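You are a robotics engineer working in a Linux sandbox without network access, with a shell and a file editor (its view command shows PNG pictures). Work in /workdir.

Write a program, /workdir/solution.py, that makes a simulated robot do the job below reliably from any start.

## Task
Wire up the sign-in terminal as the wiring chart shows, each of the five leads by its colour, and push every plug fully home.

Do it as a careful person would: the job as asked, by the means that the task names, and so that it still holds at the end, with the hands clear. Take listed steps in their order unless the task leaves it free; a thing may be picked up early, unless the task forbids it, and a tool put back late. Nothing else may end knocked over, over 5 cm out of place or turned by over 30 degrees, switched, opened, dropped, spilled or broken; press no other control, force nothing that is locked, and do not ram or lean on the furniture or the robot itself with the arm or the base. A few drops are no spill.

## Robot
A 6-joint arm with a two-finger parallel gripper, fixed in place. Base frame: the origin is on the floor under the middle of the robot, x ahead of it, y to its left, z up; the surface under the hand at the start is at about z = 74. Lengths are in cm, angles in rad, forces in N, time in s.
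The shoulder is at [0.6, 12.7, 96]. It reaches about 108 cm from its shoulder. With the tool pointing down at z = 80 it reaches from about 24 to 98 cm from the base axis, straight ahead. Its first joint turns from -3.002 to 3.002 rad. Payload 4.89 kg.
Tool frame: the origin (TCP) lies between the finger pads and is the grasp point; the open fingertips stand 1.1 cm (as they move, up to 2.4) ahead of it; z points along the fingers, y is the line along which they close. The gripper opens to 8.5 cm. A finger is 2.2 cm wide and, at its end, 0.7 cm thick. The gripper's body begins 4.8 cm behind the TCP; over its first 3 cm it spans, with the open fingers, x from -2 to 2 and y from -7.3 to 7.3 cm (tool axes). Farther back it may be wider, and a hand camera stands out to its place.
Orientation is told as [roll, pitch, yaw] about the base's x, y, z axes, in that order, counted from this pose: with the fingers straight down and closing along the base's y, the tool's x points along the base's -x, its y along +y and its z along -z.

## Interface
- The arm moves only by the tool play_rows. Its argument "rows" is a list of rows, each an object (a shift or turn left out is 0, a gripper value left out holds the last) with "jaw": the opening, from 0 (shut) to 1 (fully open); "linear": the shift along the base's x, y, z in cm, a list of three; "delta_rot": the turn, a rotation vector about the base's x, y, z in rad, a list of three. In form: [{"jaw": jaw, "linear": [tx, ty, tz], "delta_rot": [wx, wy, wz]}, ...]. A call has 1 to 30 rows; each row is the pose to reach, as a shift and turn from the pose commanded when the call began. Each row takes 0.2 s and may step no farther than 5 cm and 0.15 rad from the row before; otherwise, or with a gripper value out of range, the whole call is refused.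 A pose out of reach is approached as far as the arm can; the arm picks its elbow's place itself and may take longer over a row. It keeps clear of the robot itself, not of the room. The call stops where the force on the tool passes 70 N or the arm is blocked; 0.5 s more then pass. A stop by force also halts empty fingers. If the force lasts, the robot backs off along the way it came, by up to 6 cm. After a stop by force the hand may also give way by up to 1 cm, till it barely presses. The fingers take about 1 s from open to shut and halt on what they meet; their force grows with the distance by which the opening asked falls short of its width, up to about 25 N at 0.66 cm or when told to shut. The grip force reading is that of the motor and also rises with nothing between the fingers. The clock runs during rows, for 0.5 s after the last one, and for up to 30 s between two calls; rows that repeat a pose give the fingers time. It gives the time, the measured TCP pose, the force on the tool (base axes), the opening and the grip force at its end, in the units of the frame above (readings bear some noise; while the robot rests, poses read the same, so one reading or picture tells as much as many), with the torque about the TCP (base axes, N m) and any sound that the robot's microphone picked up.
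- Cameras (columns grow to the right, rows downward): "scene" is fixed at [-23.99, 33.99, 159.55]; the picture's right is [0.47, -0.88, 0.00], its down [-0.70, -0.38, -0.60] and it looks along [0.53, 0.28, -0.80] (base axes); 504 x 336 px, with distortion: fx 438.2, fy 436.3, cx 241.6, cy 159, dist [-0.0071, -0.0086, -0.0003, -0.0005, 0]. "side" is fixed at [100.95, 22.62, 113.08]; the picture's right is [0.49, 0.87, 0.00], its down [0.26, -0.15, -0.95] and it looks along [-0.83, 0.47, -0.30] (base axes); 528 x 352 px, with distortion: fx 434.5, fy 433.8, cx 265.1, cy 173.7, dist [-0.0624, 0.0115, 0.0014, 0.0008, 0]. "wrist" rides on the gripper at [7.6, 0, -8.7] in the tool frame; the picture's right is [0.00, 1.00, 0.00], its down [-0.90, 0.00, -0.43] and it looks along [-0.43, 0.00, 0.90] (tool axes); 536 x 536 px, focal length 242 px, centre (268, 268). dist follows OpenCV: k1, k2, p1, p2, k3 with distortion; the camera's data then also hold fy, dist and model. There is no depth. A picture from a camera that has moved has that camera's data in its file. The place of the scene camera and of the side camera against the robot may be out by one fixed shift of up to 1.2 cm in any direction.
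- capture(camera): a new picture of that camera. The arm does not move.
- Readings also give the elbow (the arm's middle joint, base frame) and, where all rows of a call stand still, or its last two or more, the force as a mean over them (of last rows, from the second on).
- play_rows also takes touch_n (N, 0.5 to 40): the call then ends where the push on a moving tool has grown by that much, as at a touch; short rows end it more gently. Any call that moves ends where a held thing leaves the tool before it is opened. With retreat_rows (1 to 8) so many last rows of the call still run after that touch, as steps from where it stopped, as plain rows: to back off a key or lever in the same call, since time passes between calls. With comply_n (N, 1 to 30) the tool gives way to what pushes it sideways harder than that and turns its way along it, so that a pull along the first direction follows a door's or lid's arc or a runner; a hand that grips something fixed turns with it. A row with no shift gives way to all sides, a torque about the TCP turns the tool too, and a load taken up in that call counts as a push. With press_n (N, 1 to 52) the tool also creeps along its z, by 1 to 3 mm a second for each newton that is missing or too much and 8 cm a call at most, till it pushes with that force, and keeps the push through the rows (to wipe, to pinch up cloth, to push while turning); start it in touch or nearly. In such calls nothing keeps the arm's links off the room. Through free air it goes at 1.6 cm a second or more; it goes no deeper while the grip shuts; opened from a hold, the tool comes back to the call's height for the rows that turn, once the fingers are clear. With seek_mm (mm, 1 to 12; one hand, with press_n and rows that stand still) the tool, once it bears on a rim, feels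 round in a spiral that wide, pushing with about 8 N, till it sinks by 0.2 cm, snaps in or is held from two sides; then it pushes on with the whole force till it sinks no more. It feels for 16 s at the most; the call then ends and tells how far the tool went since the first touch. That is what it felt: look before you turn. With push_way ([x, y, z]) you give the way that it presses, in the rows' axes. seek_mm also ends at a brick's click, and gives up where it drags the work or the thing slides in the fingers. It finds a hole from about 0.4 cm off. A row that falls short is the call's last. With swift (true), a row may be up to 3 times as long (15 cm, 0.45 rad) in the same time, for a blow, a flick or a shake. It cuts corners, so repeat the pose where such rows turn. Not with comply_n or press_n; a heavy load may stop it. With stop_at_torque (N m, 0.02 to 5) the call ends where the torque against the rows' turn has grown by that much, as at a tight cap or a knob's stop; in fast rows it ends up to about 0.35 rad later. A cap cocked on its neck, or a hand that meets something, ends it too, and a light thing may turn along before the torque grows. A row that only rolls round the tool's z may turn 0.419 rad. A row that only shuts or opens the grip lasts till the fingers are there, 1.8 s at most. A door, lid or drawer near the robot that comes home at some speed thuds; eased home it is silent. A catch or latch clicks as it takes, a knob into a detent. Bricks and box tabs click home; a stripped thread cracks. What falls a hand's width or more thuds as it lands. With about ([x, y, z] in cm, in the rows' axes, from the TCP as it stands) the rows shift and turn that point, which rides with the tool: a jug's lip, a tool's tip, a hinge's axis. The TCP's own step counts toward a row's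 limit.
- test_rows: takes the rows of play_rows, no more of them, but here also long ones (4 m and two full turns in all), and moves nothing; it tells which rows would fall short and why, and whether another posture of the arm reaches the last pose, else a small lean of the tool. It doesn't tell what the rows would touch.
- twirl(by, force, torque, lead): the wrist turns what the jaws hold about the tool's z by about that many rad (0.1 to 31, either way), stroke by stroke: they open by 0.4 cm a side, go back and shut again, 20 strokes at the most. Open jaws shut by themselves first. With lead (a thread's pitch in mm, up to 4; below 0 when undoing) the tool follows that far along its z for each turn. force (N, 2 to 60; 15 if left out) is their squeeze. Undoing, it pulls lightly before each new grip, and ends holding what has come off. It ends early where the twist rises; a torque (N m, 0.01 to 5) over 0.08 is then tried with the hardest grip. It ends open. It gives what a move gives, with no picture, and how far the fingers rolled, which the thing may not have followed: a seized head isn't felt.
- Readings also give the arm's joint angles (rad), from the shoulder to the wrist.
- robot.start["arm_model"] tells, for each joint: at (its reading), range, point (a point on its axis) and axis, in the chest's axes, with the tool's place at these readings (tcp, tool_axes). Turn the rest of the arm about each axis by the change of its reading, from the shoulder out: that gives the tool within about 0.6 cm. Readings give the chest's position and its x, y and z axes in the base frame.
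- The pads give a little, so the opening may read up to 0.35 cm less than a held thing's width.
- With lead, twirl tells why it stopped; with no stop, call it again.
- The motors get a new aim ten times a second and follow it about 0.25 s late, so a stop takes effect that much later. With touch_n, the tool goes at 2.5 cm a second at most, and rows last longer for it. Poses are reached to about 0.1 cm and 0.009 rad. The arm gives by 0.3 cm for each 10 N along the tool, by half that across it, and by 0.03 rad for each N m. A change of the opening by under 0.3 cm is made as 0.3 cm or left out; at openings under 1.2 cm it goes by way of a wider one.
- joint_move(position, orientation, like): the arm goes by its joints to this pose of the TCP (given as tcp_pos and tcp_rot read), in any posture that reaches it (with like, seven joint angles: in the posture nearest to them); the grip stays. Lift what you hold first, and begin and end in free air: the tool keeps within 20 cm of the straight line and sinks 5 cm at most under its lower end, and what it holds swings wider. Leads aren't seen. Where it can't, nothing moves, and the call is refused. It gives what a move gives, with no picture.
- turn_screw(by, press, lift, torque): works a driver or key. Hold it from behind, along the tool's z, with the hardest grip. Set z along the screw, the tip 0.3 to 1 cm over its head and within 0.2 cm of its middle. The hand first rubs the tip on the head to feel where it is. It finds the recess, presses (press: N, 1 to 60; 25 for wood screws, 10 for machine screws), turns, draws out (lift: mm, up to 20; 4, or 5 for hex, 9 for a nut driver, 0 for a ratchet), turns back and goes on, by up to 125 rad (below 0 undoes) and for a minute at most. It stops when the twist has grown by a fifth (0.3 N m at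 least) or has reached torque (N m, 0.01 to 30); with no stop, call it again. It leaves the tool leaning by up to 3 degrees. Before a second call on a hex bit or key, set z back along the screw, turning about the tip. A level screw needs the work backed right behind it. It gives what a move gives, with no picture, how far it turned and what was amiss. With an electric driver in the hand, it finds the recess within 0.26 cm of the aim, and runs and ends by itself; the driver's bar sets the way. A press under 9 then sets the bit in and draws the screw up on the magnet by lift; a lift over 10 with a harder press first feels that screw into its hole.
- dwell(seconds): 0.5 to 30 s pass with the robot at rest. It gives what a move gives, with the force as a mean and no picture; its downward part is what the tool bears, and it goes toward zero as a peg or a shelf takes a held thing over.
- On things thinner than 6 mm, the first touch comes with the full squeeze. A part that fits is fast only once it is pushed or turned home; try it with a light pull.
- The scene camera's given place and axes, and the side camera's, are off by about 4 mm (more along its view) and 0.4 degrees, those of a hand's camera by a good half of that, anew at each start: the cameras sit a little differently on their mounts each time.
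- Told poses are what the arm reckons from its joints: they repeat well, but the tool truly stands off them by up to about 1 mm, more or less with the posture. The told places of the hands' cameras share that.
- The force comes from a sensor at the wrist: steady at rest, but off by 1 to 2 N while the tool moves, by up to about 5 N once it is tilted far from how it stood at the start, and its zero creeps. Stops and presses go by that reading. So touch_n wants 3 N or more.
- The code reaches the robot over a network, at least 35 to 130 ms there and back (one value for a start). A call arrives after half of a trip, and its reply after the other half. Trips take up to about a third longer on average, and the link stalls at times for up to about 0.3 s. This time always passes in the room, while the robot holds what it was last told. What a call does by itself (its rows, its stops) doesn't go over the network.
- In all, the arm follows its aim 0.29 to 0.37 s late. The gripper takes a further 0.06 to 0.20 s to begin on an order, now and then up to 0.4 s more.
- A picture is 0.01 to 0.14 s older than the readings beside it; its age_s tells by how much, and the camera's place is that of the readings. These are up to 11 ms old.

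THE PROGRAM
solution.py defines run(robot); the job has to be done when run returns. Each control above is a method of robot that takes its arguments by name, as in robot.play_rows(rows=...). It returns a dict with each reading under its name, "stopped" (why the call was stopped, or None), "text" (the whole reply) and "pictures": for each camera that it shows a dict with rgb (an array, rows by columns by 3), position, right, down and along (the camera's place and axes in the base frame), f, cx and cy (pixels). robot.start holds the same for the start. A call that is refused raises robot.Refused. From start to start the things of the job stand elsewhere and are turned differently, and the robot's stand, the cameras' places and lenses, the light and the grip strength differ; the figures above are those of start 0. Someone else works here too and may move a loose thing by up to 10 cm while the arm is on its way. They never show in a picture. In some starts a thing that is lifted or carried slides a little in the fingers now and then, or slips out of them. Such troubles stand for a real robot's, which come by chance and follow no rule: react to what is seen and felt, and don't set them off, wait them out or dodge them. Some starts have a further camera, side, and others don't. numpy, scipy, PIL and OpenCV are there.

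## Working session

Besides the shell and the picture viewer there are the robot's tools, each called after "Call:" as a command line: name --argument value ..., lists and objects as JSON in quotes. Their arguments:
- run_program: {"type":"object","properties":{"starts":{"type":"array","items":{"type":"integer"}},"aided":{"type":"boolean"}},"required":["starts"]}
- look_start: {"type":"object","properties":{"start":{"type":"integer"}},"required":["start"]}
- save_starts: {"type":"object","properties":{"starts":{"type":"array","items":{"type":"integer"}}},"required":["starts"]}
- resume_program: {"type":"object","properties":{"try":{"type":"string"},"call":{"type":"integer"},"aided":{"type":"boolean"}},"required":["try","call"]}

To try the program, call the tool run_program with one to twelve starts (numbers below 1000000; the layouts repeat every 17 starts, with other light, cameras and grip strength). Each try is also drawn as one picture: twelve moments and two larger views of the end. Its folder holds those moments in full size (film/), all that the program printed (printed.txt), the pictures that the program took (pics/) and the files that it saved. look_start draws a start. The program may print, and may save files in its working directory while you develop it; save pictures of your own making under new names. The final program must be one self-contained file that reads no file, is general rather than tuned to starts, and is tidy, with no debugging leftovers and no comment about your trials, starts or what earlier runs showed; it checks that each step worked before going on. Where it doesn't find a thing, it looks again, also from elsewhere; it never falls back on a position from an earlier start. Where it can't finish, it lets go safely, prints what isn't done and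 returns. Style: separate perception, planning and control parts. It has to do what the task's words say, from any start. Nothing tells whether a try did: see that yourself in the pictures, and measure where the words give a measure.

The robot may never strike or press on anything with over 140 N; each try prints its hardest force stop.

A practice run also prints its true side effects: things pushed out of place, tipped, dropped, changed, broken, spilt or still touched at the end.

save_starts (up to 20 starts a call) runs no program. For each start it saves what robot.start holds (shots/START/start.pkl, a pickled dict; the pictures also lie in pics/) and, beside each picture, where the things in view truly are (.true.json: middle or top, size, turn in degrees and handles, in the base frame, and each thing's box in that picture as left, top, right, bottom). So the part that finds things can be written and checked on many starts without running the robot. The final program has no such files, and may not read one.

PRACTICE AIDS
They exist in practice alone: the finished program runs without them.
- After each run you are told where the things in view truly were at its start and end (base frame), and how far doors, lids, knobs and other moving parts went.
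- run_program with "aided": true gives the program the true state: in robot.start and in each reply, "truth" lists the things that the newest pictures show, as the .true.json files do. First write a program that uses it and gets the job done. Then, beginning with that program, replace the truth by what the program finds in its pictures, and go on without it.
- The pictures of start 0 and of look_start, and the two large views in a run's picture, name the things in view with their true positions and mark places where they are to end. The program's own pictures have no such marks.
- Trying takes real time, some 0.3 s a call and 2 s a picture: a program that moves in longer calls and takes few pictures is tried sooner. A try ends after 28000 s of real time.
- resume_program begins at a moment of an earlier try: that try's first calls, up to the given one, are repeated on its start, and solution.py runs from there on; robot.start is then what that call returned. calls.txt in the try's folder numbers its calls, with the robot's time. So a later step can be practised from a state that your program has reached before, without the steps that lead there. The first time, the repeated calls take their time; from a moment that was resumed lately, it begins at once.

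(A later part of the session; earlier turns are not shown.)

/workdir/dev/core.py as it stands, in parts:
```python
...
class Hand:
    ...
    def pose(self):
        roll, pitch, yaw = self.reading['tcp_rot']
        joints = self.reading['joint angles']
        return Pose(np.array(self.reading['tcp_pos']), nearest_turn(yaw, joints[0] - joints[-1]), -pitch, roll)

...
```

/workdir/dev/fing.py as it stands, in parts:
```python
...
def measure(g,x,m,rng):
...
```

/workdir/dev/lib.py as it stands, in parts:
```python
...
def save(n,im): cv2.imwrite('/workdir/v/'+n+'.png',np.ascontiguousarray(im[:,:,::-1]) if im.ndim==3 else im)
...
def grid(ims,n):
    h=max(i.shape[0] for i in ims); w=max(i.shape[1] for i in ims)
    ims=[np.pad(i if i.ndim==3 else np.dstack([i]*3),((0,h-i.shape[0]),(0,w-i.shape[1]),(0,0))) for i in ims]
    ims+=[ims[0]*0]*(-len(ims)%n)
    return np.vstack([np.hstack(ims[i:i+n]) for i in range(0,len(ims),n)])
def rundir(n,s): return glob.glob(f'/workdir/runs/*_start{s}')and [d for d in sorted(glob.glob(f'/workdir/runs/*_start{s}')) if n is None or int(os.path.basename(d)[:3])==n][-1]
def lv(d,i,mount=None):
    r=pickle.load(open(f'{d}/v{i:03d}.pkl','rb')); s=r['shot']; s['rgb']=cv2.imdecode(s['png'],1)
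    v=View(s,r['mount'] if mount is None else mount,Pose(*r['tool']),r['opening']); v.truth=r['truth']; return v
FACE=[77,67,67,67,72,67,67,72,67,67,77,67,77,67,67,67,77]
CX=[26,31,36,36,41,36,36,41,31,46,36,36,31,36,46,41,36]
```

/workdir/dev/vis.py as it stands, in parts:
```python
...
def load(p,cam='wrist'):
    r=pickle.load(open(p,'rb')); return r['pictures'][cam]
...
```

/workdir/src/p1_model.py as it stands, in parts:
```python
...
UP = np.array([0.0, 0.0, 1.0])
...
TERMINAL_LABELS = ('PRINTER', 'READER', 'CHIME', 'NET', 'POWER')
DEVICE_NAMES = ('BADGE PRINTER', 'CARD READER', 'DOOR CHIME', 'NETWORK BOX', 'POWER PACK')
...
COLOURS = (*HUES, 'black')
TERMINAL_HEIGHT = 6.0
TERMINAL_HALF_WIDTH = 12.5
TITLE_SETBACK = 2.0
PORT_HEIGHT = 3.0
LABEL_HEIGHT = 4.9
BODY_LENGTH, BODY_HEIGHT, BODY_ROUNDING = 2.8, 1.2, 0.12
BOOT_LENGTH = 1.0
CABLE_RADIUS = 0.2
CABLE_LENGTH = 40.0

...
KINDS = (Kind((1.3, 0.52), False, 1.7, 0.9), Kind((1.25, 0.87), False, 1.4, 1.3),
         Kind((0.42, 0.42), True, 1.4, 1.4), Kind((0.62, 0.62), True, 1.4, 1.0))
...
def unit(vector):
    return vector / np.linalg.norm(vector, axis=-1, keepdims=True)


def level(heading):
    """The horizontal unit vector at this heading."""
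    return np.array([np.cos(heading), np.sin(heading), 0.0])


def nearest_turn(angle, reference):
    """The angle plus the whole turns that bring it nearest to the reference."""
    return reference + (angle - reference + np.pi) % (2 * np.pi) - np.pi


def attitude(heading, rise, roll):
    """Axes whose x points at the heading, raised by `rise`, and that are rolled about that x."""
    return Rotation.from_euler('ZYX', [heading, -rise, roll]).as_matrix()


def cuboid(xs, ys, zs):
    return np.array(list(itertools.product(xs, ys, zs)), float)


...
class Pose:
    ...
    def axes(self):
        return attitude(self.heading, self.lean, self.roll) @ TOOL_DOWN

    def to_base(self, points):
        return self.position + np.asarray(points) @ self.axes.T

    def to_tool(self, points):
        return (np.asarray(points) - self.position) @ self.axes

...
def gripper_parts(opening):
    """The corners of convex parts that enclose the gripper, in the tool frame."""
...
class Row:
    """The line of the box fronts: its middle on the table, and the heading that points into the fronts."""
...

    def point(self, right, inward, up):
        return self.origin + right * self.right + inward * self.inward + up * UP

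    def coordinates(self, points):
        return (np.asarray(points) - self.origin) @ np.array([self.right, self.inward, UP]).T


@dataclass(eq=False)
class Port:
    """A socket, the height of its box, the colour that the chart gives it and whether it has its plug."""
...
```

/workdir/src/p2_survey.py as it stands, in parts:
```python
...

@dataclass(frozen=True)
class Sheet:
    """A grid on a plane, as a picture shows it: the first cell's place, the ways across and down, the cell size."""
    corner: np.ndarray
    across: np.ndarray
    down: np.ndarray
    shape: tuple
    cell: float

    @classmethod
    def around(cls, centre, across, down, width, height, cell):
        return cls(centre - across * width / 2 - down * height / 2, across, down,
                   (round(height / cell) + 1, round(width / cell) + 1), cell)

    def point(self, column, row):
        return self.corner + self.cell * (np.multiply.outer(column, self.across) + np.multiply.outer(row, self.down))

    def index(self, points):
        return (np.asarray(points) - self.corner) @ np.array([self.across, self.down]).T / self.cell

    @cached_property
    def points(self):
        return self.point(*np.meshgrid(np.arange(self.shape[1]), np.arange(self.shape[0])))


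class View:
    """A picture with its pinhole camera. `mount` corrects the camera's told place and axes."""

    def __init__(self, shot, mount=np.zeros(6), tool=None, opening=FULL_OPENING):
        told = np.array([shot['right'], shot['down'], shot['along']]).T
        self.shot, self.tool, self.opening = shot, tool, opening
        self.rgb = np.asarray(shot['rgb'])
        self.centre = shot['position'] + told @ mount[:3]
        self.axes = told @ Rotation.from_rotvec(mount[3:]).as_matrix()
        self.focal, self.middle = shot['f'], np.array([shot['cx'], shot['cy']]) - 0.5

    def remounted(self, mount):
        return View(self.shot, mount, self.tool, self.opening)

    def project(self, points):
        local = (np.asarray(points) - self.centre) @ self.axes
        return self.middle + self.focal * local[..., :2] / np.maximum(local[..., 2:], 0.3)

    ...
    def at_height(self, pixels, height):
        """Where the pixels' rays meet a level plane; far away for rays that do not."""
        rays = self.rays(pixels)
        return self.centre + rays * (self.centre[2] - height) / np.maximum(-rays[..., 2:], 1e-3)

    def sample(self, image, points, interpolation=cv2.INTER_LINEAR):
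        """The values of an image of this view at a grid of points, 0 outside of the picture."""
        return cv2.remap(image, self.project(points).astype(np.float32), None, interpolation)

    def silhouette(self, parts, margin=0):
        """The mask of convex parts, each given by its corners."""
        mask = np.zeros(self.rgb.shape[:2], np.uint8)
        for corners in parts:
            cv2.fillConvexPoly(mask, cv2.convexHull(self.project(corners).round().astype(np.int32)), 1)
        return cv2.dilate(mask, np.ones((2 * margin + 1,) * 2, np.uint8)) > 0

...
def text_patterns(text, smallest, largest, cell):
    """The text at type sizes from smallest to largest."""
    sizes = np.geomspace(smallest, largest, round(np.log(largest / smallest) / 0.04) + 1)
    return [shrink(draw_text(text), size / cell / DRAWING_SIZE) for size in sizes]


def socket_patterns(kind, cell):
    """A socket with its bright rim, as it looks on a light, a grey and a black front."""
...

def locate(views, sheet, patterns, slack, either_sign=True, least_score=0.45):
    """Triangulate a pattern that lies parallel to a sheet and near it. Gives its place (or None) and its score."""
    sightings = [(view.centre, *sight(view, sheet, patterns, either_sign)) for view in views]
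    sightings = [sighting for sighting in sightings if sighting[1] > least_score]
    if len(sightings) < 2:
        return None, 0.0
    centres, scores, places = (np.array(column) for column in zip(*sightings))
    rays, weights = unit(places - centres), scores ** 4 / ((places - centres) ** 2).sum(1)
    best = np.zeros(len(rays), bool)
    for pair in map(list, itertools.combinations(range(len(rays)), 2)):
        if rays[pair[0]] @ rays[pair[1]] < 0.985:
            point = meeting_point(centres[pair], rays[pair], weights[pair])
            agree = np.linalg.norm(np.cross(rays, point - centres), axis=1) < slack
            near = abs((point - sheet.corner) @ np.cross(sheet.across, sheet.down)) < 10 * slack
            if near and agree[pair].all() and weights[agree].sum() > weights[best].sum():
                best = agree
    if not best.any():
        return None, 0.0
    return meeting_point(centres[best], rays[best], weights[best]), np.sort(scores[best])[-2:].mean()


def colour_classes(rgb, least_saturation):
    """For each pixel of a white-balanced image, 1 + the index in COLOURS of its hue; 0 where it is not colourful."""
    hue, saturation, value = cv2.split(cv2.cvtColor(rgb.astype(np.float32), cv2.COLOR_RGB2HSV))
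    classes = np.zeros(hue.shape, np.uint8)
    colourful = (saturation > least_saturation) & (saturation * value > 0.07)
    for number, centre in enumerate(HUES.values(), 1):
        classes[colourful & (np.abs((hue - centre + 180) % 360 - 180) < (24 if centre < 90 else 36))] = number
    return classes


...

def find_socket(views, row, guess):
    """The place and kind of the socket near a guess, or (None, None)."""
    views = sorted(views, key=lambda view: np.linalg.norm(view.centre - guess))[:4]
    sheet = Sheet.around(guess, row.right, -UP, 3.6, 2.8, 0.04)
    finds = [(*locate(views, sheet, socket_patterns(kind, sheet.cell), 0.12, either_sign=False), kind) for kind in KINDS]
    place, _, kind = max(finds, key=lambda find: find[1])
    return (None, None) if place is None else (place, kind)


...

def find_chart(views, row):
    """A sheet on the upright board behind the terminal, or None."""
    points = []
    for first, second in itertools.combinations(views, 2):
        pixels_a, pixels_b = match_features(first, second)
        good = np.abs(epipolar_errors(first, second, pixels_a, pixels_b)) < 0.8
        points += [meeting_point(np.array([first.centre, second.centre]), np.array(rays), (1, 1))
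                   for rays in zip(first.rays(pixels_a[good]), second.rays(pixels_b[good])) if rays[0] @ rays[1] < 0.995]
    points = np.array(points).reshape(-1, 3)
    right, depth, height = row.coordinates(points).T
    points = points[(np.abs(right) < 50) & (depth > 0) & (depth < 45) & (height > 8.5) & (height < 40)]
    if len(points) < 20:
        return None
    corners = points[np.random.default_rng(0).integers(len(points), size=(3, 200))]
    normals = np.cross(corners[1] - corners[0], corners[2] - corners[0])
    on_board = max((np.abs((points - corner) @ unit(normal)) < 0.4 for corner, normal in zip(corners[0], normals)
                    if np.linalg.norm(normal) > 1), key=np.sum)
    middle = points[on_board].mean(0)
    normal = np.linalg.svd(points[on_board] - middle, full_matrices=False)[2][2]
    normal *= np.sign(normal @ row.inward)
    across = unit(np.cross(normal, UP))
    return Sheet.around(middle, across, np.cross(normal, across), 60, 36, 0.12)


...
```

View /workdir/v/a.png

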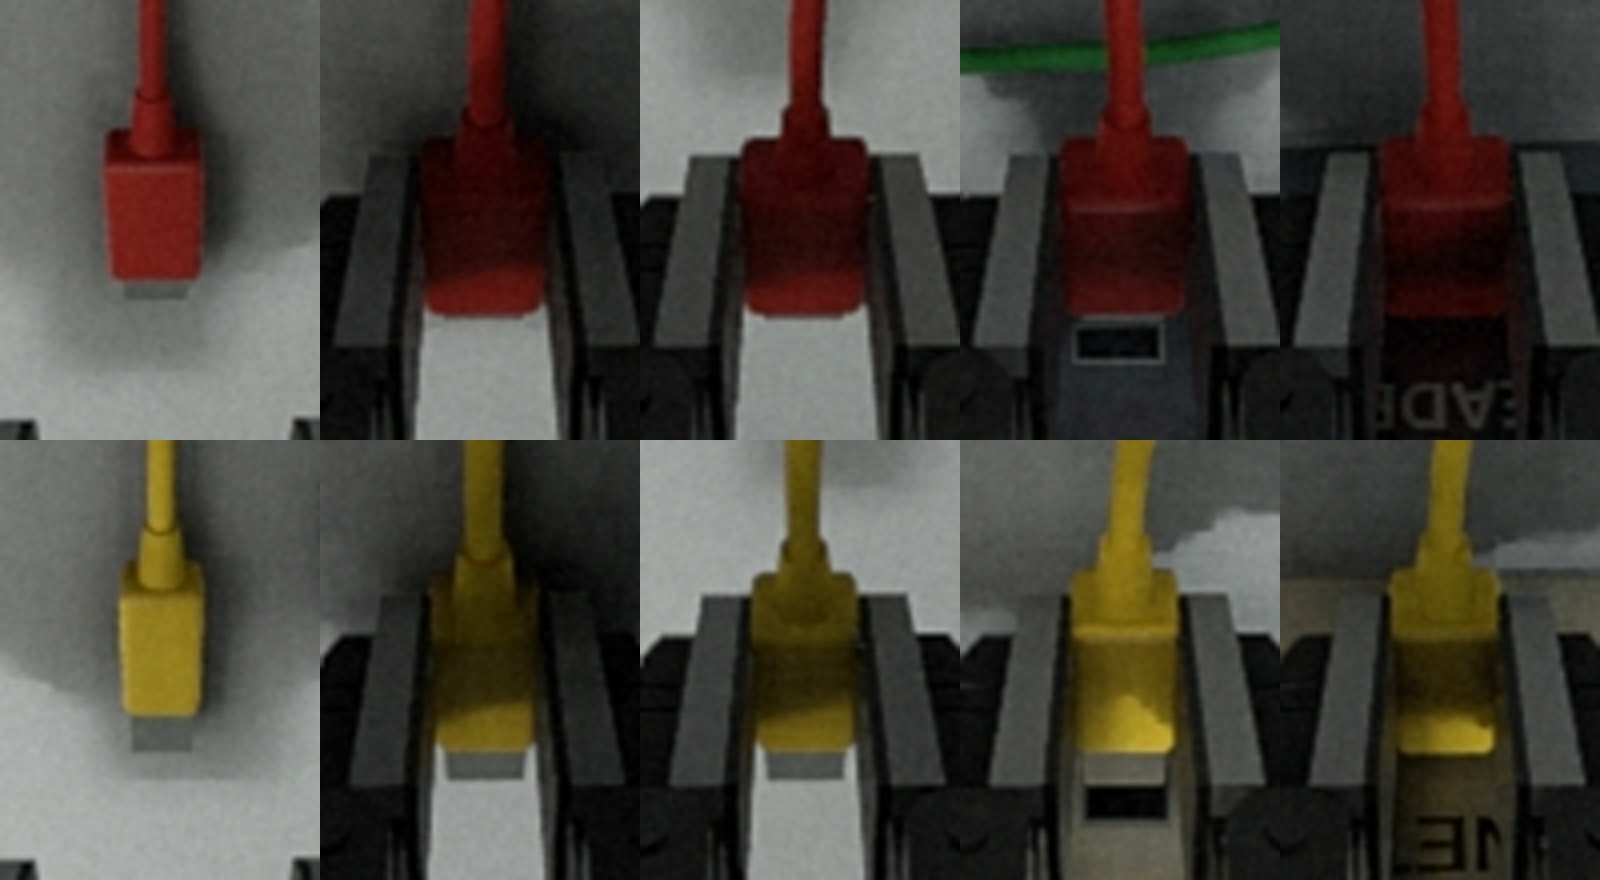

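```bash
cd /workdir && python - <<'E'
s=open('src/p1_model.py').read()
a=s.index('@dataclass(eq=False)\nclass Port')
s=s[:a]+'''@dataclass(frozen=True)
class Plug:
    """A plug: the middle of its body, axes whose x points to its tip, and how well pictures bear that out."""
    colour: str
    kind: Kind
    centre: np.ndarray
    axes: np.ndarray
    support: float = 0.0

    @property
    def heading(self):
        return np.arctan2(self.axes[1, 0], self.axes[0, 0])

    @property
    def rise(self):
        return np.arcsin(self.axes[2, 0])

    @property
    def half_size(self):
        return np.array([BODY_LENGTH, self.kind.width, BODY_HEIGHT]) / 2

    @property
    def front(self):
        return self.place([BODY_LENGTH / 2, 0, 0])

    @property
    def tip(self):
        return self.place([BODY_LENGTH / 2 + self.kind.tip, 0, 0])

    @property
    def body(self):
        return self.place(cuboid((-1, 1), (-1, 1), (-1, 1)) * self.half_size)

    @property
    def ends(self):
        """The corners of two convex parts that enclose the tip and the boot."""
        across, high = (np.array([-0.5, 0.5]) * size for size in self.kind.socket)
        return [self.place(cuboid(BODY_LENGTH / 2 + np.array([0, self.kind.tip]), across, high)),
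                self.place(cuboid(-BODY_LENGTH / 2 - np.array([0, BOOT_LENGTH]), (-0.3, 0.3), (-0.3, 0.3)))]

    def place(self, points):
        return self.centre + np.asarray(points) @ self.axes.T

    def clearance(self, points):
        return (np.abs((points - self.centre) @ self.axes) - self.half_size).max(1).min()

    def in_tool(self, pose):
        return replace(self, centre=pose.to_tool(self.centre), axes=pose.axes.T @ self.axes)

    def in_base(self, pose):
        return replace(self, centre=pose.to_base(self.centre), axes=pose.axes @ self.axes)


@dataclass(eq=False)
class Port:
    """A socket, the height of its box, the colour that the chart gives it and whether it has its plug."""
    name: str
    position: np.ndarray
    kind: Kind
    box_height: float
    colour: str
    filled: bool = False


@dataclass(frozen=True)
class Station:
    """The row of boxes with their ports."""
    row: Row
    ports: list

    def seated(self, port):
        """The port's plug as it stands when it is fully home."""
        return Plug(port.colour, port.kind, port.position - (SEAT_GAP + BODY_LENGTH / 2) * self.row.inward,
                    attitude(self.row.heading, 0, 0))

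    def open_ports(self, colour):
        """The ports that still want a plug of this colour, from left to right."""
        return sorted((port for port in self.ports if port.colour == colour and not port.filled),
                      key=lambda port: port.position @ self.row.right)

    @property
    def blocks(self):
        """The lowest and highest row coordinates of blocks that enclose the boxes and the plugs in them."""
        blocks = []
        for port in self.ports:
            right, _, up = self.row.coordinates(port.position)
            blocks.append([(right - BOX_HALF_WIDTH, 0, 0), (right + BOX_HALF_WIDTH, BOX_DEPTH, port.box_height)])
            if port.filled:
                half = port.kind.width / 2
                blocks.append([(right - half, -BODY_LENGTH - BOOT_LENGTH, up - 0.6), (right + half, 0, up + 0.6)])
        return np.array(blocks)

    def clearance(self, points):
        """The least distance of the points from the blocks and from the room that the chart may take."""
        points = self.row.coordinates(points)
        chart = [(-100, CHART_NEAREST, 0), (100, 100, CHART_HEIGHT)]
        return min(np.maximum(low - points, points - high).max(1).min() for low, high in (*self.blocks, chart))
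'''
s=s.replace('''BOOT_LENGTH = 1.0
''','''BOOT_LENGTH = 1.0
SEAT_GAP = 0.1
''').replace('''TITLE_SETBACK = 2.0
''','''TITLE_SETBACK = 2.0
BOX_HALF_WIDTH, BOX_DEPTH = 5.2, 12.0
CHART_NEAREST, CHART_HEIGHT = 9.0, 32.0
''').replace('''    def point(self, right, inward, up):
        return self.origin + right * self.right + inward * self.inward + up * UP

    def coordinates(self, points):
        return (np.asarray(points) - self.origin) @ np.array([self.right, self.inward, UP]).T
''','''    def point(self, right, inward, up):
        return self.origin + right * self.right + inward * self.inward + up * UP

    def place(self, coordinates):
        return self.origin + coordinates @ np.array([self.right, self.inward, UP])

    def coordinates(self, points):
        return (np.asarray(points) - self.origin) @ np.array([self.right, self.inward, UP]).T
''')
open('src/p1_model.py','w').write(s)

s=open('src/p2_survey.py').read()
s=s.replace('''    @cached_property
    def unhidden(self):
        """1 where the gripper is not in the way."""
        parts = [self.tool.to_base(part) for part in gripper_parts(self.opening)]
        return (~self.silhouette(parts, margin=5)).astype(np.uint8)
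''','''    @cached_property
    def gripper(self):
        return [self.tool.to_base(part) for part in gripper_parts(self.opening)]

    @cached_property
    def unhidden(self):
        """1 where the gripper is not in the way."""
        return (~self.silhouette(self.gripper, margin=5)).astype(np.uint8)
''')
a=s.index('def find_socket'); b=s.index('def find_chart')
s=s[:a]+'''def find_sockets(views, row, guesses):
    """The places of sockets of one kind near the guesses (None for one that is not found), and that kind."""
    def search(guess, kind):
        nearest = sorted(views, key=lambda view: np.linalg.norm(view.centre - guess))[:4]
        sheet = Sheet.around(guess, row.right, -UP, 3.6, 2.8, 0.04)
        return locate(nearest, sheet, socket_patterns(kind, sheet.cell), 0.12, 0.45, either_sign=False)

    finds = {kind: [search(guess, kind) for guess in guesses] for kind in KINDS}
    kind = max(KINDS, key=lambda kind: sum(score for _, score in finds[kind]))
    return [place for place, _ in finds[kind]], kind


def find_station(views, row, wiring):
    """The Station with the two ports of each chart line, or None unless all of them are found."""
    front = Sheet.around(row.point(0, 0, LABEL_HEIGHT), row.right, -UP, 2 * TERMINAL_HALF_WIDTH + 3, 4, 0.07)
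    tops = Sheet.around(row.point(0, 4, TERMINAL_HEIGHT), row.right, -row.inward, 110, 14, 0.1)
    high_views = [view for view in views if view.centre[2] > row.table + 18]
    marks = {}
    for label, _, device in wiring:
        marks[label], _ = locate(views, front, text_patterns(label, 0.85, 1.2, front.cell), 0.2, 0.65)
        marks[device], _ = locate(high_views, tops, text_patterns(device.replace(' ', '\\n'), 0.8, 2.3, tops.cell),
                                  0.3, 0.78)
    if any(mark is None for mark in marks.values()):
        return None
    _, depth, height = np.median(row.coordinates([marks[label] for label, _, _ in wiring]), axis=0)
    row = Row(row.point(0, depth, height - LABEL_HEIGHT), row.heading)
    ports = []
    for label, colour, device in wiring:
        spots = row.coordinates([marks[label], marks[device]])
        places, kind = find_sockets(views, row, [row.point(right, 0, PORT_HEIGHT) for right, _, _ in spots])
        ports += [Port(name, place, kind, max(spot[2], TERMINAL_HEIGHT), colour)
                  for name, place, spot in zip((label, device), places, spots)]
    if any(port.position is None for port in ports):
        return None
    right, depth, height = row.coordinates([port.position for port in ports]).T
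    slope, offset = np.polyfit(right, depth, 1)
    if np.diff(np.sort(right)).min() < 2 or np.ptp(depth - slope * right) > 0.4 or np.ptp(height) > 0.4:
        return None
    return Station(Row(row.point(0, offset, np.median(height) - PORT_HEIGHT), row.heading + np.arctan(slope)), ports)


'''+s[b:]
s=s.replace("def locate(views, sheet, patterns, slack, either_sign=True, least_score=0.45):","def locate(views, sheet, patterns, slack, least_score, either_sign=True):")
s=s.replace('''def colour_classes(rgb, least_saturation):''','''def colour_classes(rgb, least_saturation):''')
open('src/p2_survey.py','w').write(s)
E
cat > src/p3_leads.py <<'E'

# ======================================================================================================================
# Perception: leads and plugs
# ======================================================================================================================

BLACK, UNKNOWN = len(COLOURS), len(COLOURS) + 1
WORK_WIDTH, WORK_DEPTH = 116.0, 44.0
LYING_SPREAD = np.array([1.0, 1.0, 0.3, 0.15, 0.15, 0.5])
HELD_SPREAD = np.array([0.3, 0.03, 0.3, 0.02, 0.12, 0.02])
SEATED_SPREAD = np.array([0.5, 0.1, 0.1, 0.05, 0.05, 0.05])


def class_of(colour):
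    return 1 + COLOURS.index(colour)


class LeadView:
    """A view in which the leads are told from the table. `classes` is 0 for the table, else class_of(colour) or UNKNOWN."""

    def __init__(self, view, station):
        self.view, row = view, station.row
        self.boxes = view.silhouette([row.place(cuboid(*block.T)) for block in station.blocks], margin=2)
        inward = row.coordinates(view.at_height(view.pixels, row.table))[..., 1]
        known = (view.unhidden > 0) & ~self.boxes & (inward > -WORK_DEPTH) & (inward < BOX_DEPTH)
        rgb = view.rgb / np.maximum(np.median(view.rgb[known] if known.any() else view.rgb[0], axis=0), 1)
        rgb = cv2.GaussianBlur(rgb.astype(np.float32), (0, 0), 0.6)
        size = int(3.2 * view.focal / (view.centre[2] - row.table)) | 1
        table = cv2.morphologyEx(np.where(known[..., None], cv2.blur(rgb, (3, 3)), np.float32(1.2)), cv2.MORPH_CLOSE,
                                 np.ones((size, size), np.uint8))
        relative = rgb / np.maximum(table, 0.2)
        self.classes = colour_classes(relative, 0.17) * (relative.min(2) < 0.75)
        self.classes[(self.classes == 0) & (relative.max(2) < 0.63)] = BLACK
        self.classes[~known] = UNKNOWN
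        self.paleness = 1.5 * rgb.min(2) - 0.5 * rgb.max(2)

    def classes_at(self, points):
        return UNKNOWN - self.view.sample(UNKNOWN - self.classes, points, cv2.INTER_NEAREST)


def share_of_views(lead_views, sheet, classes):
    """For each cell of a sheet, which share of the views that see it show one of these classes there."""
    seen = np.array([lead_view.classes_at(sheet.points) for lead_view in lead_views])
    return (np.isin(seen, classes).sum(0) / np.maximum((seen != UNKNOWN).sum(0), 1)).astype(np.float32)


def best_places(sheet, headings, terms, least_score, spacing):
    """Slide and turn a template over a level sheet; the best fits as (score, place, heading), the best first.

    Each term is (layer, weight, region): it scores the layer's mean over region(x, y), with x along the heading."""
    steps = np.arange(-round(3.5 / sheet.cell), round(3.5 / sheet.cell) + 1)
    offsets = sheet.point(*np.meshgrid(steps, steps)) - sheet.corner
    scores = []
    for heading in headings:
        regions = [region(offsets @ level(heading), np.abs(offsets @ level(heading + np.pi / 2))) for *_, region in terms]
        kernels = {}
        for (layer, weight, _), region in zip(terms, regions):
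            kernels[id(layer)] = layer, kernels.get(id(layer), (layer, 0))[1] + weight * region / region.sum()
        scores.append(sum(cv2.filter2D(layer, -1, kernel.astype(np.float32), borderType=cv2.BORDER_CONSTANT)
                          for layer, kernel in kernels.values()))
    best, turn = np.max(scores, axis=0), np.argmax(scores, axis=0)
    places = []
    while best.max() > least_score:
        row, column = np.unravel_index(best.argmax(), best.shape)
        places.append((best[row, column], sheet.point(column, row), headings[turn[row, column]]))
        cv2.circle(best, (int(column), int(row)), round(spacing / sheet.cell), 0, -1)
    return places


def spot_plugs(lead_views, sheet, colour, kind):
    """Rough poses of the plugs of a colour that lie on the table, the clearest first."""
    own, half, length = share_of_views(lead_views, sheet, class_of(colour)), kind.width / 2, BODY_LENGTH / 2
    terms = [(own, 1.0, lambda x, y: (np.abs(x) < length) & (y < half)),
             (own, -0.7, lambda x, y: (np.abs(x) < length + 1) & (y < half + 0.8) & (y > 0.5)
              & ((np.abs(x) > length + 0.2) | (y > half + 0.3))),
             (own, 0.3, lambda x, y: (x < -length) & (x > -3.4) & (y < 0.25)),
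             (own, -0.3, lambda x, y: (x > length) & (x < 3.4) & (y < 0.25))]
    return [Plug(colour, kind, place, attitude(heading, 0, 0), score) for score, place, heading in
            best_places(sheet, np.radians(np.arange(-180, 180, 10)), terms, 0.62, 2.5)]


def spot_cable(lead_views, sheet, colour):
    """Places where this lead's cable lies on the table with room for the fingers, as (score, place, heading)."""
    own = share_of_views(lead_views, sheet, class_of(colour)) ** 2
    anything = share_of_views(lead_views, sheet, range(1, UNKNOWN))
    terms = [(own, 1.0, lambda x, y: (np.abs(x) < 1.4) & (y < 0.16)),
             (anything, -4.0, lambda x, y: (np.abs(x) < 1.5) & (y > 0.6) & (y < 1.8))]
    return best_places(sheet, np.radians(np.arange(0, 180, 10)), terms, 0.4, 1.5)


def find_edges(lead_view, plug, reach):
    """Look for the edge of a plug's body within `reach` of its outline in a view.

    Gives a function that tells for a pose of the plug how far its outline is off the edges found, in cm."""
    view = lead_view.view
    corners = cuboid((-1, 1), (-1, 1), (-1, 1)) * (plug.half_size - BODY_ROUNDING)
    pixels = view.project(plug.place(corners))
    hull = cv2.convexHull(pixels.astype(np.float32), returnPoints=False)[:, 0]
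    points, normals = [], []
    for start, end in zip(hull, np.roll(hull, -1)):
        count = int(np.linalg.norm(corners[end] - corners[start]) / 0.1)
        normal = unit((pixels[end] - pixels[start])[::-1] * [1, -1])
        points += list(np.linspace(corners[start], corners[end], count + 2)[1:-1])
        normals += [normal * np.sign(normal @ (pixels[start] - pixels.mean(0)))] * count
    points, normals = np.array(points), np.array(normals)
    pixel_size = (plug.centre - view.centre) @ view.axes[:, 2] / view.focal
    outline = view.project(plug.place(points)) + normals * BODY_ROUNDING / pixel_size
    steps = np.arange(-reach / pixel_size - 0.75, reach / pixel_size + 0.76, 0.25)
    profiles = map_coordinates(lead_view.paleness, (outline[:, None] + normals[:, None] * steps[:, None]).T[::-1], order=1).T
    rises = profiles[:, 6:] - profiles[:, :-6]
    edges = outline + normals * steps[3:-3][(rises * (1 - 0.4 * (steps[3:-3] / steps[-1]) ** 2)).argmax(1), None]
    hidden = lead_view.boxes | view.silhouette(view.gripper + plug.ends, margin=1)
    visible = map_coordinates(hidden.astype(np.uint8), outline.T[::-1], order=0, cval=1) == 0
    points, normals, edges, clear = points[visible], normals[visible], edges[visible], rises.max(1)[visible] > 0.04

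    def errors(pose):
        return np.where(clear, ((view.project(pose.place(points)) - edges) * normals).sum(1) * pixel_size + BODY_ROUNDING, 1)

    return errors


def fit_plug(lead_views, guess, spread, reaches=(0.5, 0.3, 0.2, 0.15)):
    """Fit a plug to the edges in the views. `spread` tells how far it may be off the guess along and about its axes."""
    def moved(change):
        return replace(guess, centre=guess.place(change[:3]), axes=guess.axes @ Rotation.from_rotvec(change[3:]).as_matrix())

    def errors(change):
        return np.concatenate([measure(moved(change)) for measure in measures])

    def residuals(change):
        relative = errors(change) / (reach / 3)
        return np.concatenate([0.6 * np.sign(relative) * np.sqrt(np.log1p(relative ** 2)), change / spread])

    change = np.zeros(6)
    for reach in reaches:
        measures = [find_edges(lead_view, moved(change), reach) for lead_view in lead_views]
        change = least_squares(residuals, change, x_scale=spread, max_nfev=15).x
    close = np.abs(errors(change)) < 0.09
    return replace(moved(change), support=close.sum() / max(len(close), 12))


def surroundings(lead_views, plug):
    """Whether another lead lies across a plug, and whether a cable lies where the fingers would come down."""
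    above = max(lead_views, key=lambda lead_view: unit(lead_view.view.centre - plug.centre)[2]
                - (lead_view.classes_at(plug.centre[None, None])[0, 0] == UNKNOWN))
    x, y = np.meshgrid(np.arange(-3, 4, 0.05), np.arange(-2.5, 2.5, 0.05))
    top, foot = (above.classes_at(plug.place(np.dstack([x, y, np.full_like(x, height)]))) for height in (0.6, -0.4))
    body = above.view.silhouette([plug.body, *plug.ends], margin=3).astype(np.uint8)
    around = above.view.sample(body, plug.place(np.dstack([x, y, np.full_like(x, -0.4)])), cv2.INTER_NEAREST) == 0
    length, half = BODY_LENGTH / 2, plug.kind.width / 2
    on_plug = (x > -length) & np.where(x < length, np.abs(y) < half - 0.15, (np.abs(y) < 0.2) & (x < length + plug.kind.tip))
    covered = any(((top == number) & on_plug).sum() > 40 and ((foot == number) & around).sum() > 120
                  for number in range(1, UNKNOWN) if number != class_of(plug.colour))
    under_fingers = around & (x > -1.7) & (x < 1.0) & (np.abs(y) < half + 1.3)
    return covered, ((foot > 0) & (foot < UNKNOWN) & under_fingers).sum() > 40
E
python - <<'E'
s=open('/workdir/src/p3_leads.py').read()
s=s.replace('''        regions = [region(offsets @ level(heading), np.abs(offsets @ level(heading + np.pi / 2))) for *_, region in terms]
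        kernels = {}
        for (layer, weight, _), region in zip(terms, regions):
            kernels[id(layer)] = layer, kernels.get(id(layer), (layer, 0))[1] + weight * region / region.sum()
        scores.append(sum(cv2.filter2D(layer, -1, kernel.astype(np.float32), borderType=cv2.BORDER_CONSTANT)
                          for layer, kernel in kernels.values()))
''','''        kernels = template(offsets @ level(heading), np.abs(offsets @ level(heading + np.pi / 2)))
        scores.append(sum(cv2.filter2D(layer, -1, kernel.astype(np.float32), borderType=cv2.BORDER_CONSTANT)
                          for layer, kernel in zip(layers, kernels)))
''').replace('''def best_places(sheet, headings, terms, least_score, spacing):
    """Slide and turn a template over a level sheet; the best fits as (score, place, heading), the best first.

    Each term is (layer, weight, region): it scores the layer's mean over region(x, y), with x along the heading."""''','''def mean_over(region):
    return region / region.sum()


def best_places(sheet, layers, template, headings, least_score, spacing):
    """Slide and turn a template over the layers of a level sheet; the fits as (score, place, heading), the best first.

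    template(x, y) gives a kernel for each layer, from the distances along the heading and away from that line."""''')
a=s.index('def spot_plugs'); b=s.index('def find_edges')
s=s[:a]+'''def spot_plugs(lead_views, sheet, colour, kind):
    """Rough poses of the plugs of a colour that lie on the table, the clearest first."""
    def template(x, y):
        past_end, past_side = np.abs(x) - BODY_LENGTH / 2, y - kind.width / 2
        around = (past_end < 1) & (past_side < 0.8) & (y > 0.5) & ((past_end > 0.2) | (past_side > 0.3))
        in_line = (past_end > 0) & (past_end < 2) & (y < 0.25)
        return [mean_over((past_end < 0) & (past_side < 0)) - 0.7 * mean_over(around) - 0.6 * np.sign(x) * mean_over(in_line)]

    own = share_of_views(lead_views, sheet, class_of(colour))
    return [Plug(colour, kind, place, attitude(heading, 0, 0), score) for score, place, heading in
            best_places(sheet, [own], template, np.radians(np.arange(-180, 180, 10)), 0.62, 2.5)]


def spot_cable(lead_views, sheet, colour):
    """Places where this lead's cable lies on the table with room for the fingers, as (score, place, heading)."""
    def template(x, y):
        return [mean_over((np.abs(x) < 1.4) & (y < 0.16)), -4 * mean_over((np.abs(x) < 1.5) & (y > 0.6) & (y < 1.8))]

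    layers = [share_of_views(lead_views, sheet, class_of(colour)) ** 2, share_of_views(lead_views, sheet, range(1, UNKNOWN))]
    return best_places(sheet, layers, template, np.radians(np.arange(0, 180, 10)), 0.4, 1.5)


'''+s[b:]
open('/workdir/src/p3_leads.py','w').write(s)
E
cat >> dev/lib.py <<'E'
OFF={'BADGE PRINTER':-31.5,'CARD READER':-19.5,'PRINTER':-9.55,'READER':-4.75,'CHIME':0.05,'NET':4.85,'POWER':9.65,'DOOR CHIME':18.34,'NETWORK BOX':26.84,'POWER PACK':35.34}
WIRING=list(zip(TERMINAL_LABELS,('blue','red','green','yellow','black'),DEVICE_NAMES))
KIND=dict(blue=KINDS[0],red=KINDS[0],yellow=KINDS[1],green=KINDS[2],black=KINDS[3])
def true_station(s,filled=()):
    row=Row(np.array([CX[s%17],FACE[s%17],74.]),np.pi/2)
    return Station(row,[Port(n,row.point(OFF[n],0,3),KIND[c],7.5 if 'BADGE' in n else 6,c,n in filled) for l,c,d in WIRING for n in (l,d)])
def true_plugs(T):
    out=[]
    for t in T:
        if t['name'].endswith(' plug'):
            c=t['name'].split()[0]; h=np.radians(t['yaw']+90); k=KIND[c]
            out.append(Plug(c,k,np.array(t['centre'])+level(h)*(BOOT_LENGTH-k.tip)/2,attitude(h,0,0)))
    return out
PAL=np.array([[255,255,255],[255,0,0],[230,200,0],[0,200,0],[0,0,255],[0,0,0],[190,190,220]],np.uint8)
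def drawplug(view,p,half=40,k=5,img=None):
    c=view.project(p.centre).round().astype(int); im=np.pad(view.rgb if img is None else img,((200,200),(200,200),(0,0)))
    c=np.clip(c,-100,636); im=im[c[1]+200-half:c[1]+200+half,c[0]+200-half:c[0]+200+half]
    im=cv2.resize(im,None,fx=k,fy=k,interpolation=cv2.INTER_CUBIC)
    for part in [p.body,p.ends[0]]:
        q=(view.project(part)-c+half+.5)*k-.5
        cv2.polylines(im,[cv2.convexHull((q*16).astype(np.int32))],True,(255,0,255),1,cv2.LINE_AA,4)
    return im
E
cat > dev/t4.py <<'E'
from lib import *
ims=[]
for s in (0,7,9,12,16):
    d=rundir(8,s); m=np.load(d+'/mount.npy'); st=true_station(s); row=st.row
    t=time.time()
    L=[LeadView(lv(d,i,m),st) for i in (13,15)]; T=true_plugs(lv(d,14).truth)
    ims+=[PAL[l.classes][:300] for l in L]
    sheet=Sheet.around(row.point(0,-20,.6),row.right,-row.inward,116,48,.15)
    for c in COLOURS:
        out=[]
        for p in spot_plugs(L,sheet,c,KIND[c]):
            q=min([q for q in T if q.colour==c],key=lambda q:np.linalg.norm(q.centre-p.centre))
            f=fit_plug(L,p,LYING_SPREAD)
            out.append('%.2f %.2f %4.0f > %s %3.0f r%3.0f s%.2f'%(p.support,np.linalg.norm(p.centre-q.centre),np.degrees(nearest_turn(p.heading-q.heading,0)),(f.centre-q.centre)@q.axes,np.degrees(nearest_turn(f.heading-q.heading,0)),np.degrees(f.rise),f.support)+''.join('CB'[i] for i,x in enumerate(surroundings(L,f)) if x))
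        print(s,c[:3],' | '.join(out))
    print(time.time()-t)
save('a',grid(ims,4))
E
cd dev && python t4.py
```

```text
0 red 1.26 0.22   -1 > [ 0.15  0.05 -0.04]   1 r -0 s1.00 | 1.17 0.15   -4 > [ 0.02 -0.04  0.13]   0 r  2 s0.99 | 0.72 2.40 -171 > [-1.72 -0.25 -0.01] -165 r -3 s0.72 | 0.63 2.71  166 > [-1.87  0.17  0.04] 165 r -0 s0.61
0 yel 1.26 0.07    3 > [-0.18  0.07  0.02]   3 r -2 s1.00CB | 1.24 0.38   -4 > [ 0.   -0.04  0.04]  -0 r  5 s1.00 | 0.74 2.55  173 > [-2.56  0.11  0.  ] 174 r -0 s0.67B | 0.73 3.85 -174 > [-3.84 -0.5   0.  ] 178 r -0 s0.42 | 0.68 5.76   -7 > [-5.66 -0.38 -0.03]  -5 r  0 s0.49B | 0.67 16.28   -4 > [-14.56  -0.12  -0.11]   3 r -4 s0.49 | 0.67 19.04   -7 > [-17.9   -0.14  -0.53]   4 r  1 s0.46B | 0.67 10.97    3 > [-10.1    0.83   0.18]  -4 r  5 s0.53 | 0.66 14.14  173 > [-14.1    1.05  -0.05] 179 r -4 s0.50C | 0.64 21.55  173 > [-21.39   0.69   0.22] 178 r -1 s0.49 | 0.62 8.48 -177 > [-8.49 -0.11  0.03] 175 r  0 s0.61 | 0.62 20.32    6 > [-19.65   0.79   0.11]   0 r  3 s0.45
0 gre 1.27 0.11   -2 > [-0.05 -0.04 -0.15]   2 r  3 s1.00 | 1.23 0.05   -1 > [-0.    0.02 -0.03]   1 r -5 s0.99 | 0.77 2.62 -171 > [-2.95 -0.35 -0.27] -174 r -3 s0.58 | 0.72 6.01  178 > [-5.88  0.04 -0.45] 151 r  5 s0.67C | 0.71 2.60 -172 > [-1.76 -0.22 -0.12] -174 r  3 s0.61 | 0.64 7.10  179 > [-7.82 -0.06  0.01] -178 r  8 s0.55 | 0.63 20.25  -42 > [-19.55   5.09   0.25] -41 r -1 s0.46B | 0.63 12.78  168 > [-12.46   1.37   0.44] 153 r  5 s0.56CB
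0 blu 1.22 0.25    3 > [ 0.17 -0.04 -0.06]   1 r  2 s0.98 | 1.16 0.20    5 > [ 0.14  0.12 -0.15]   1 r -3 s0.97B | 0.88 16.42 -155 > [14.21  8.64  0.01] 177 r  1 s0.19CB | 0.75 2.31  173 > [-1.39  0.2  -0.01] 166 r -5 s0.78 | 0.68 2.55 -165 > [-1.56 -0.19 -0.35] -160 r -1 s0.59B
0 bla 1.22 0.11    1 > [ 0.11  0.1  -0.14]  -2 r  3 s1.00B | 1.20 0.11    3 > [-0.02 -0.09 -0.14]  -2 r -6 s1.00
3.4639430046081543
7 red 1.27 0.05   -1 > [ 0.12  0.12 -0.04]   1 r -1 s1.00 | 1.19 0.50   -1 > [ 0.03 -0.05  0.04]  -1 r  3 s1.00B | 0.70 2.52  169 > [-2.19  0.43  0.02] 171 r -2 s0.75
7 yel 1.27 0.27    2 > [ 0.17  0.04 -0.03]  -0 r -2 s1.00 | 1.12 0.23    6 > [ 0.19 -0.03 -0.  ]  -0 r -0 s1.00B | 0.86 2.30 -168 > [-2.28 -0.09 -0.02] -176 r -1 s0.75 | 0.80 13.76  172 > [-13.53   1.07   0.01] 180 r  1 s0.57 | 0.77 8.21    6 > [-8.04  0.43 -0.12]  32 r -9 s0.61C | 0.75 10.00    2 > [-9.96  0.88  0.  ]  -4 r -0 s0.42 | 0.72 2.70 -174 > [-1.94 -0.13 -0.12] -173 r -1 s0.83B | 0.71 7.28    2 > [-7.27  0.62  0.  ]  -2 r -0 s0.43 | 0.68 16.28 -178 > [-16.18   0.68   0.  ] -170 r -0 s0.46 | 0.68 10.78  176 > [-11.07   0.33   0.08] 166 r -5 s0.50CB
7 gre 1.25 0.24    3 > [ 0.09 -0.06 -0.16]  -2 r -4 s1.00 | 1.22 0.11   -1 > [-0.05  0.1  -0.03]   4 r -9 s0.99 | 0.74 2.61 -171 > [-1.43  0.1  -0.12] -178 r -3 s0.71 | 0.69 2.50 -177 > [-2.2  -0.2  -0.08] -169 r  1 s0.86
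7 blu 1.24 0.18    3 > [ 0.02  0.1  -0.04]  -1 r  4 s1.00B | 1.19 0.16   -6 > [ 0.13 -0.11 -0.06]  -1 r -4 s0.96 | 0.70 2.65  173 > [-1.76  0.38 -0.07] 172 r  5 s0.65B
7 bla 1.26 0.05   -2 > [ 0.08 -0.08 -0.16]  -6 r -9 s1.00 | 1.21 0.05    3 > [-0.04  0.04 -0.12]   1 r -3 s0.98 | 0.67 2.56 -167 > [-2.53 -0.5   0.34] -171 r -1 s0.67 | 0.66 2.62  168 > [-2.79  0.67 -0.06] 172 r  2 s0.68
3.515547752380371
9 red 1.24 0.09   -3 > [ 0.01 -0.03 -0.05]  -0 r -3 s1.00 | 1.19 0.16   -3 > [0.13 0.06 0.03]   1 r  4 s0.98 | 0.66 2.55 -173 > [-1.66 -0.35 -0.  ] -161 r  0 s0.49
9 yel 1.29 0.25    3 > [0.05 0.13 0.02]  -2 r  2 s1.00 | 1.18 0.36    3 > [-0.04 -0.05 -0.  ]  -0 r -1 s1.00 | 0.81 2.39  173 > [-1.51  0.24  0.01] 172 r -1 s0.91 | 0.75 2.91 -177 > [-1.97 -0.32 -0.2 ] -170 r -1 s0.70 | 0.72 7.16 -177 > [-7.46 -0.02 -0.03] -179 r -3 s0.70 | 0.70 13.85  173 > [-13.82   1.12   0.  ] -180 r -0 s0.42 | 0.69 11.13    3 > [-11.21   0.95   0.  ]  -6 r  3 s0.58 | 0.69 16.36 -177 > [-16.51   0.67  -0.  ] -171 r  2 s0.68 | 0.67 7.75    3 > [-6.56  0.6  -0.56]  -4 r  2 s0.49B | 0.64 10.31  173 > [-11.13   0.81  -0.14] -177 r -2 s0.50B | 0.64 20.50  173 > [-21.58   0.56  -0.17] -177 r -1 s0.47
9 gre 1.24 0.33   -6 > [-0.03  0.09  0.  ]  -5 r -9 s0.62 | 1.18 0.17    7 > [0.08 0.01 0.12]   3 r -7 s1.00 | 0.80 2.66  177 > [-2.97  0.56  0.09] 177 r -2 s0.47 | 0.75 2.45  164 > [-2.72  0.46 -0.12] -179 r -1 s0.93 | 0.73 4.98 -176 > [-4.56  0.45 -0.34] 176 r  5 s0.91 | 0.68 20.02   24 > [-18.9   -4.01  -0.03]  24 r -4 s0.57C | 0.67 5.23 -173 > [-6.1  -0.46  0.02] -177 r  5 s0.71 | 0.65 10.75  177 > [-10.83   0.56   0.21] 179 r  0 s0.44 | 0.64 20.66    7 > [-19.5   -2.87   0.17]  -7 r -0 s0.66 | 0.63 8.20  167 > [-8.7   0.43  0.8 ] 174 r -5 s0.45 | 0.63 16.00   34 > [-16.99  -1.55  -0.36]  18 r -5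 s0.89 | 0.62 9.28   14 > [-9.71  0.13  0.08]  16 r -1 s0.86C
9 blu 1.26 0.14   -1 > [ 0.09 -0.12 -0.06]   1 r  1 s1.00 | 1.20 0.06   -1 > [ 0.14  0.1  -0.1 ]   2 r -4 s0.97 | 0.73 2.46 -171 > [-1.67 -0.48 -0.02] -159 r  2 s0.48 | 0.71 2.56 -171 > [-1.24 -0.05 -0.25] -167 r -6 s0.50 | 0.66 11.03  -11 > [-10.83  -0.09  -0.05]  -4 r  5 s0.82C
9 bla 1.19 0.07   -1 > [ 0.05  0.12 -0.16]   1 r -3 s1.00 | 1.10 0.29   -6 > [-0.03 -0.06 -0.08]  -1 r -4 s0.96 | 0.75 2.43 -176 > [-2.83 -0.29  0.48] -174 r -7 s0.46
4.335679531097412
12 red 1.23 0.20    4 > [ 0.06  0.06 -0.03]  -0 r -3 s0.97B | 0.83 0.21    3 > [-0.06 -0.08 -0.05]  -1 r  3 s1.00
12 yel 1.23 0.38    6 > [ 0.21  0.11 -0.03]   0 r -1 s1.00 | 1.21 0.23    3 > [-0.07 -0.06 -0.25]   1 r -4 s0.97 | 0.79 2.21 -164 > [-0.7   0.07  0.07] -170 r -2 s0.78 | 0.75 5.63 -174 > [-5.63 -0.42 -0.01] 179 r  0 s0.44 | 0.74 2.73 -167 > [-1.87 -0.32 -0.17] -165 r -3 s0.54 | 0.66 5.85 -177 > [-6.75  0.31 -0.51] 173 r -9 s0.97 | 0.66 16.20   -7 > [-16.53   0.46  -0.58]  32 r  0 s0.35CB | 0.64 19.48   -4 > [-19.33  -0.15  -0.29]  -1 r -1 s0.48B
12 gre 1.30 0.20    3 > [0.02 0.06 0.14]   1 r -2 s1.00 | 1.25 0.06    2 > [-0.07 -0.    0.18]   1 r -2 s1.00 | 0.70 2.58  172 > [-1.32 -0.03 -0.23] 172 r-11 s0.78 | 0.67 2.50 -177 > [-3.18 -0.59  0.38] -174 r  1 s0.70 | 0.63 5.10 -178 > [-4.74 -0.48 -0.01] -179 r -5 s0.49
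12 blu 1.25 0.20    1 > [0.11 0.13 0.05]  -0 r  2 s0.99B | 1.25 0.19    1 > [ 0.   -0.09 -0.02]  -0 r -3 s1.00 | 0.68 2.60  171 > [-1.47  0.4  -0.11] 167 r  1 s0.61B | 0.64 2.67  171 > [-2.63  0.52 -0.  ] 174 r -0 s0.44
12 bla 1.26 0.20    4 > [0.08 0.02 0.18]   1 r  1 s0.95 | 1.21 0.21   -2 > [ 0.   -0.03  0.14]  -3 r -7 s1.00 | 0.77 2.55 -166 > [-3.86 -0.38 -0.55] -171 r  0 s0.69 | 0.63 7.68    4 > [-7.5   0.48  0.41]  -5 r  2 s0.93
4.223608493804932
16 red 1.15 0.10   -1 > [ 0.02  0.11 -0.01]  -0 r  0 s1.00 | 0.66 2.07   -1 > [-2.39 -0.2  -0.  ]   8 r -1 s0.59
16 yel 1.26 0.20   -1 > [ 0.02 -0.03  0.01]  -1 r -1 s1.00 | 1.23 0.08   -1 > [0.02 0.08 0.28]  -1 r  2 s0.97 | 0.83 2.40  169 > [-2.33  0.07 -0.03] 169 r  1 s0.77C | 0.75 2.56  169 > [-1.65  0.25  0.04] 168 r -2 s0.60 | 0.75 12.35  169 > [-12.31   0.94  -0.03] 175 r -1 s1.00B | 0.74 7.02  -11 > [-6.93 -0.41 -0.  ]  -7 r -5 s0.55 | 0.71 5.19  -11 > [-4.78 -0.28 -0.07]  -5 r -0 s0.48 | 0.70 9.78  169 > [-9.52  0.92  0.01] 170 r  1 s0.54B | 0.68 8.00  169 > [-8.87  1.07 -0.28] 174 r  1 s0.49 | 0.68 15.87  179 > [-15.01   1.25   0.01] -174 r  1 s0.84B | 0.68 15.82 -171 > [-15.1    0.05  -0.32] -173 r -1 s0.62C | 0.67 13.00    9 > [-13.35   1.21  -0.17]  -2 r  1 s0.49B | 0.66 21.11 -171 > [-21.36  -0.63  -0.08] -176 r -0 s0.75C | 0.63 18.46   -1 > [-18.36  -0.4   -0.18]   6 r  3 s0.48B
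16 gre 1.21 0.03    5 > [-0.01 -0.06 -0.11]  -1 r -1 s0.98 | 1.18 0.44    5 > [0.   0.04 0.02]  -1 r -0 s1.00 | 0.84 2.50 -175 > [-1.78 -0.24  0.03] -164 r  0 s0.81 | 0.77 2.56 -175 > [-0.36 -0.16 -0.02] -172 r -4 s0.59 | 0.70 19.55 -175 > [-19.18  -0.39  -0.21] 180 r  8 s0.60 | 0.69 5.08 -175 > [-4.67 -0.36  0.04] 175 r -1 s0.77 | 0.69 10.91    5 > [-9.94  1.02  0.04]  -0 r -4 s0.44 | 0.69 13.42 -175 > [-13.44  -0.    -0.16] 176 r -4 s0.46 | 0.67 17.00   -5 > [-16.64  -0.26  -0.28]   3 r  1 s0.67 | 0.66 9.42    5 > [-8.86  1.19 -0.26]  -6 r  3 s0.54 | 0.64 5.85 -175 > [-6.62 -0.56  0.05] -175 r  5 s0.71
16 blu 1.28 0.05    0 > [ 0.03 -0.01 -0.05]  -1 r  0 s1.00 | 1.25 0.14    3 > [0.03 0.06 0.04]   0 r  1 s1.00 | 0.87 7.20   10 > [-5.46 -4.62  0.01]  11 r -9 s0.98B | 0.66 2.65  173 > [-2.04  0.32  0.18] 171 r -5 s0.69 | 0.63 6.40  -10 > [-6.2  -0.76 -0.02]  -3 r  0 s0.43B
16 bla 1.21 0.15    1 > [ 0.03  0.02 -0.1 ]   1 r  3 s1.00 | 0.68 2.55  171 > [-2.64  0.43 -0.08] 171 r -1 s0.58
4.655374765396118
```

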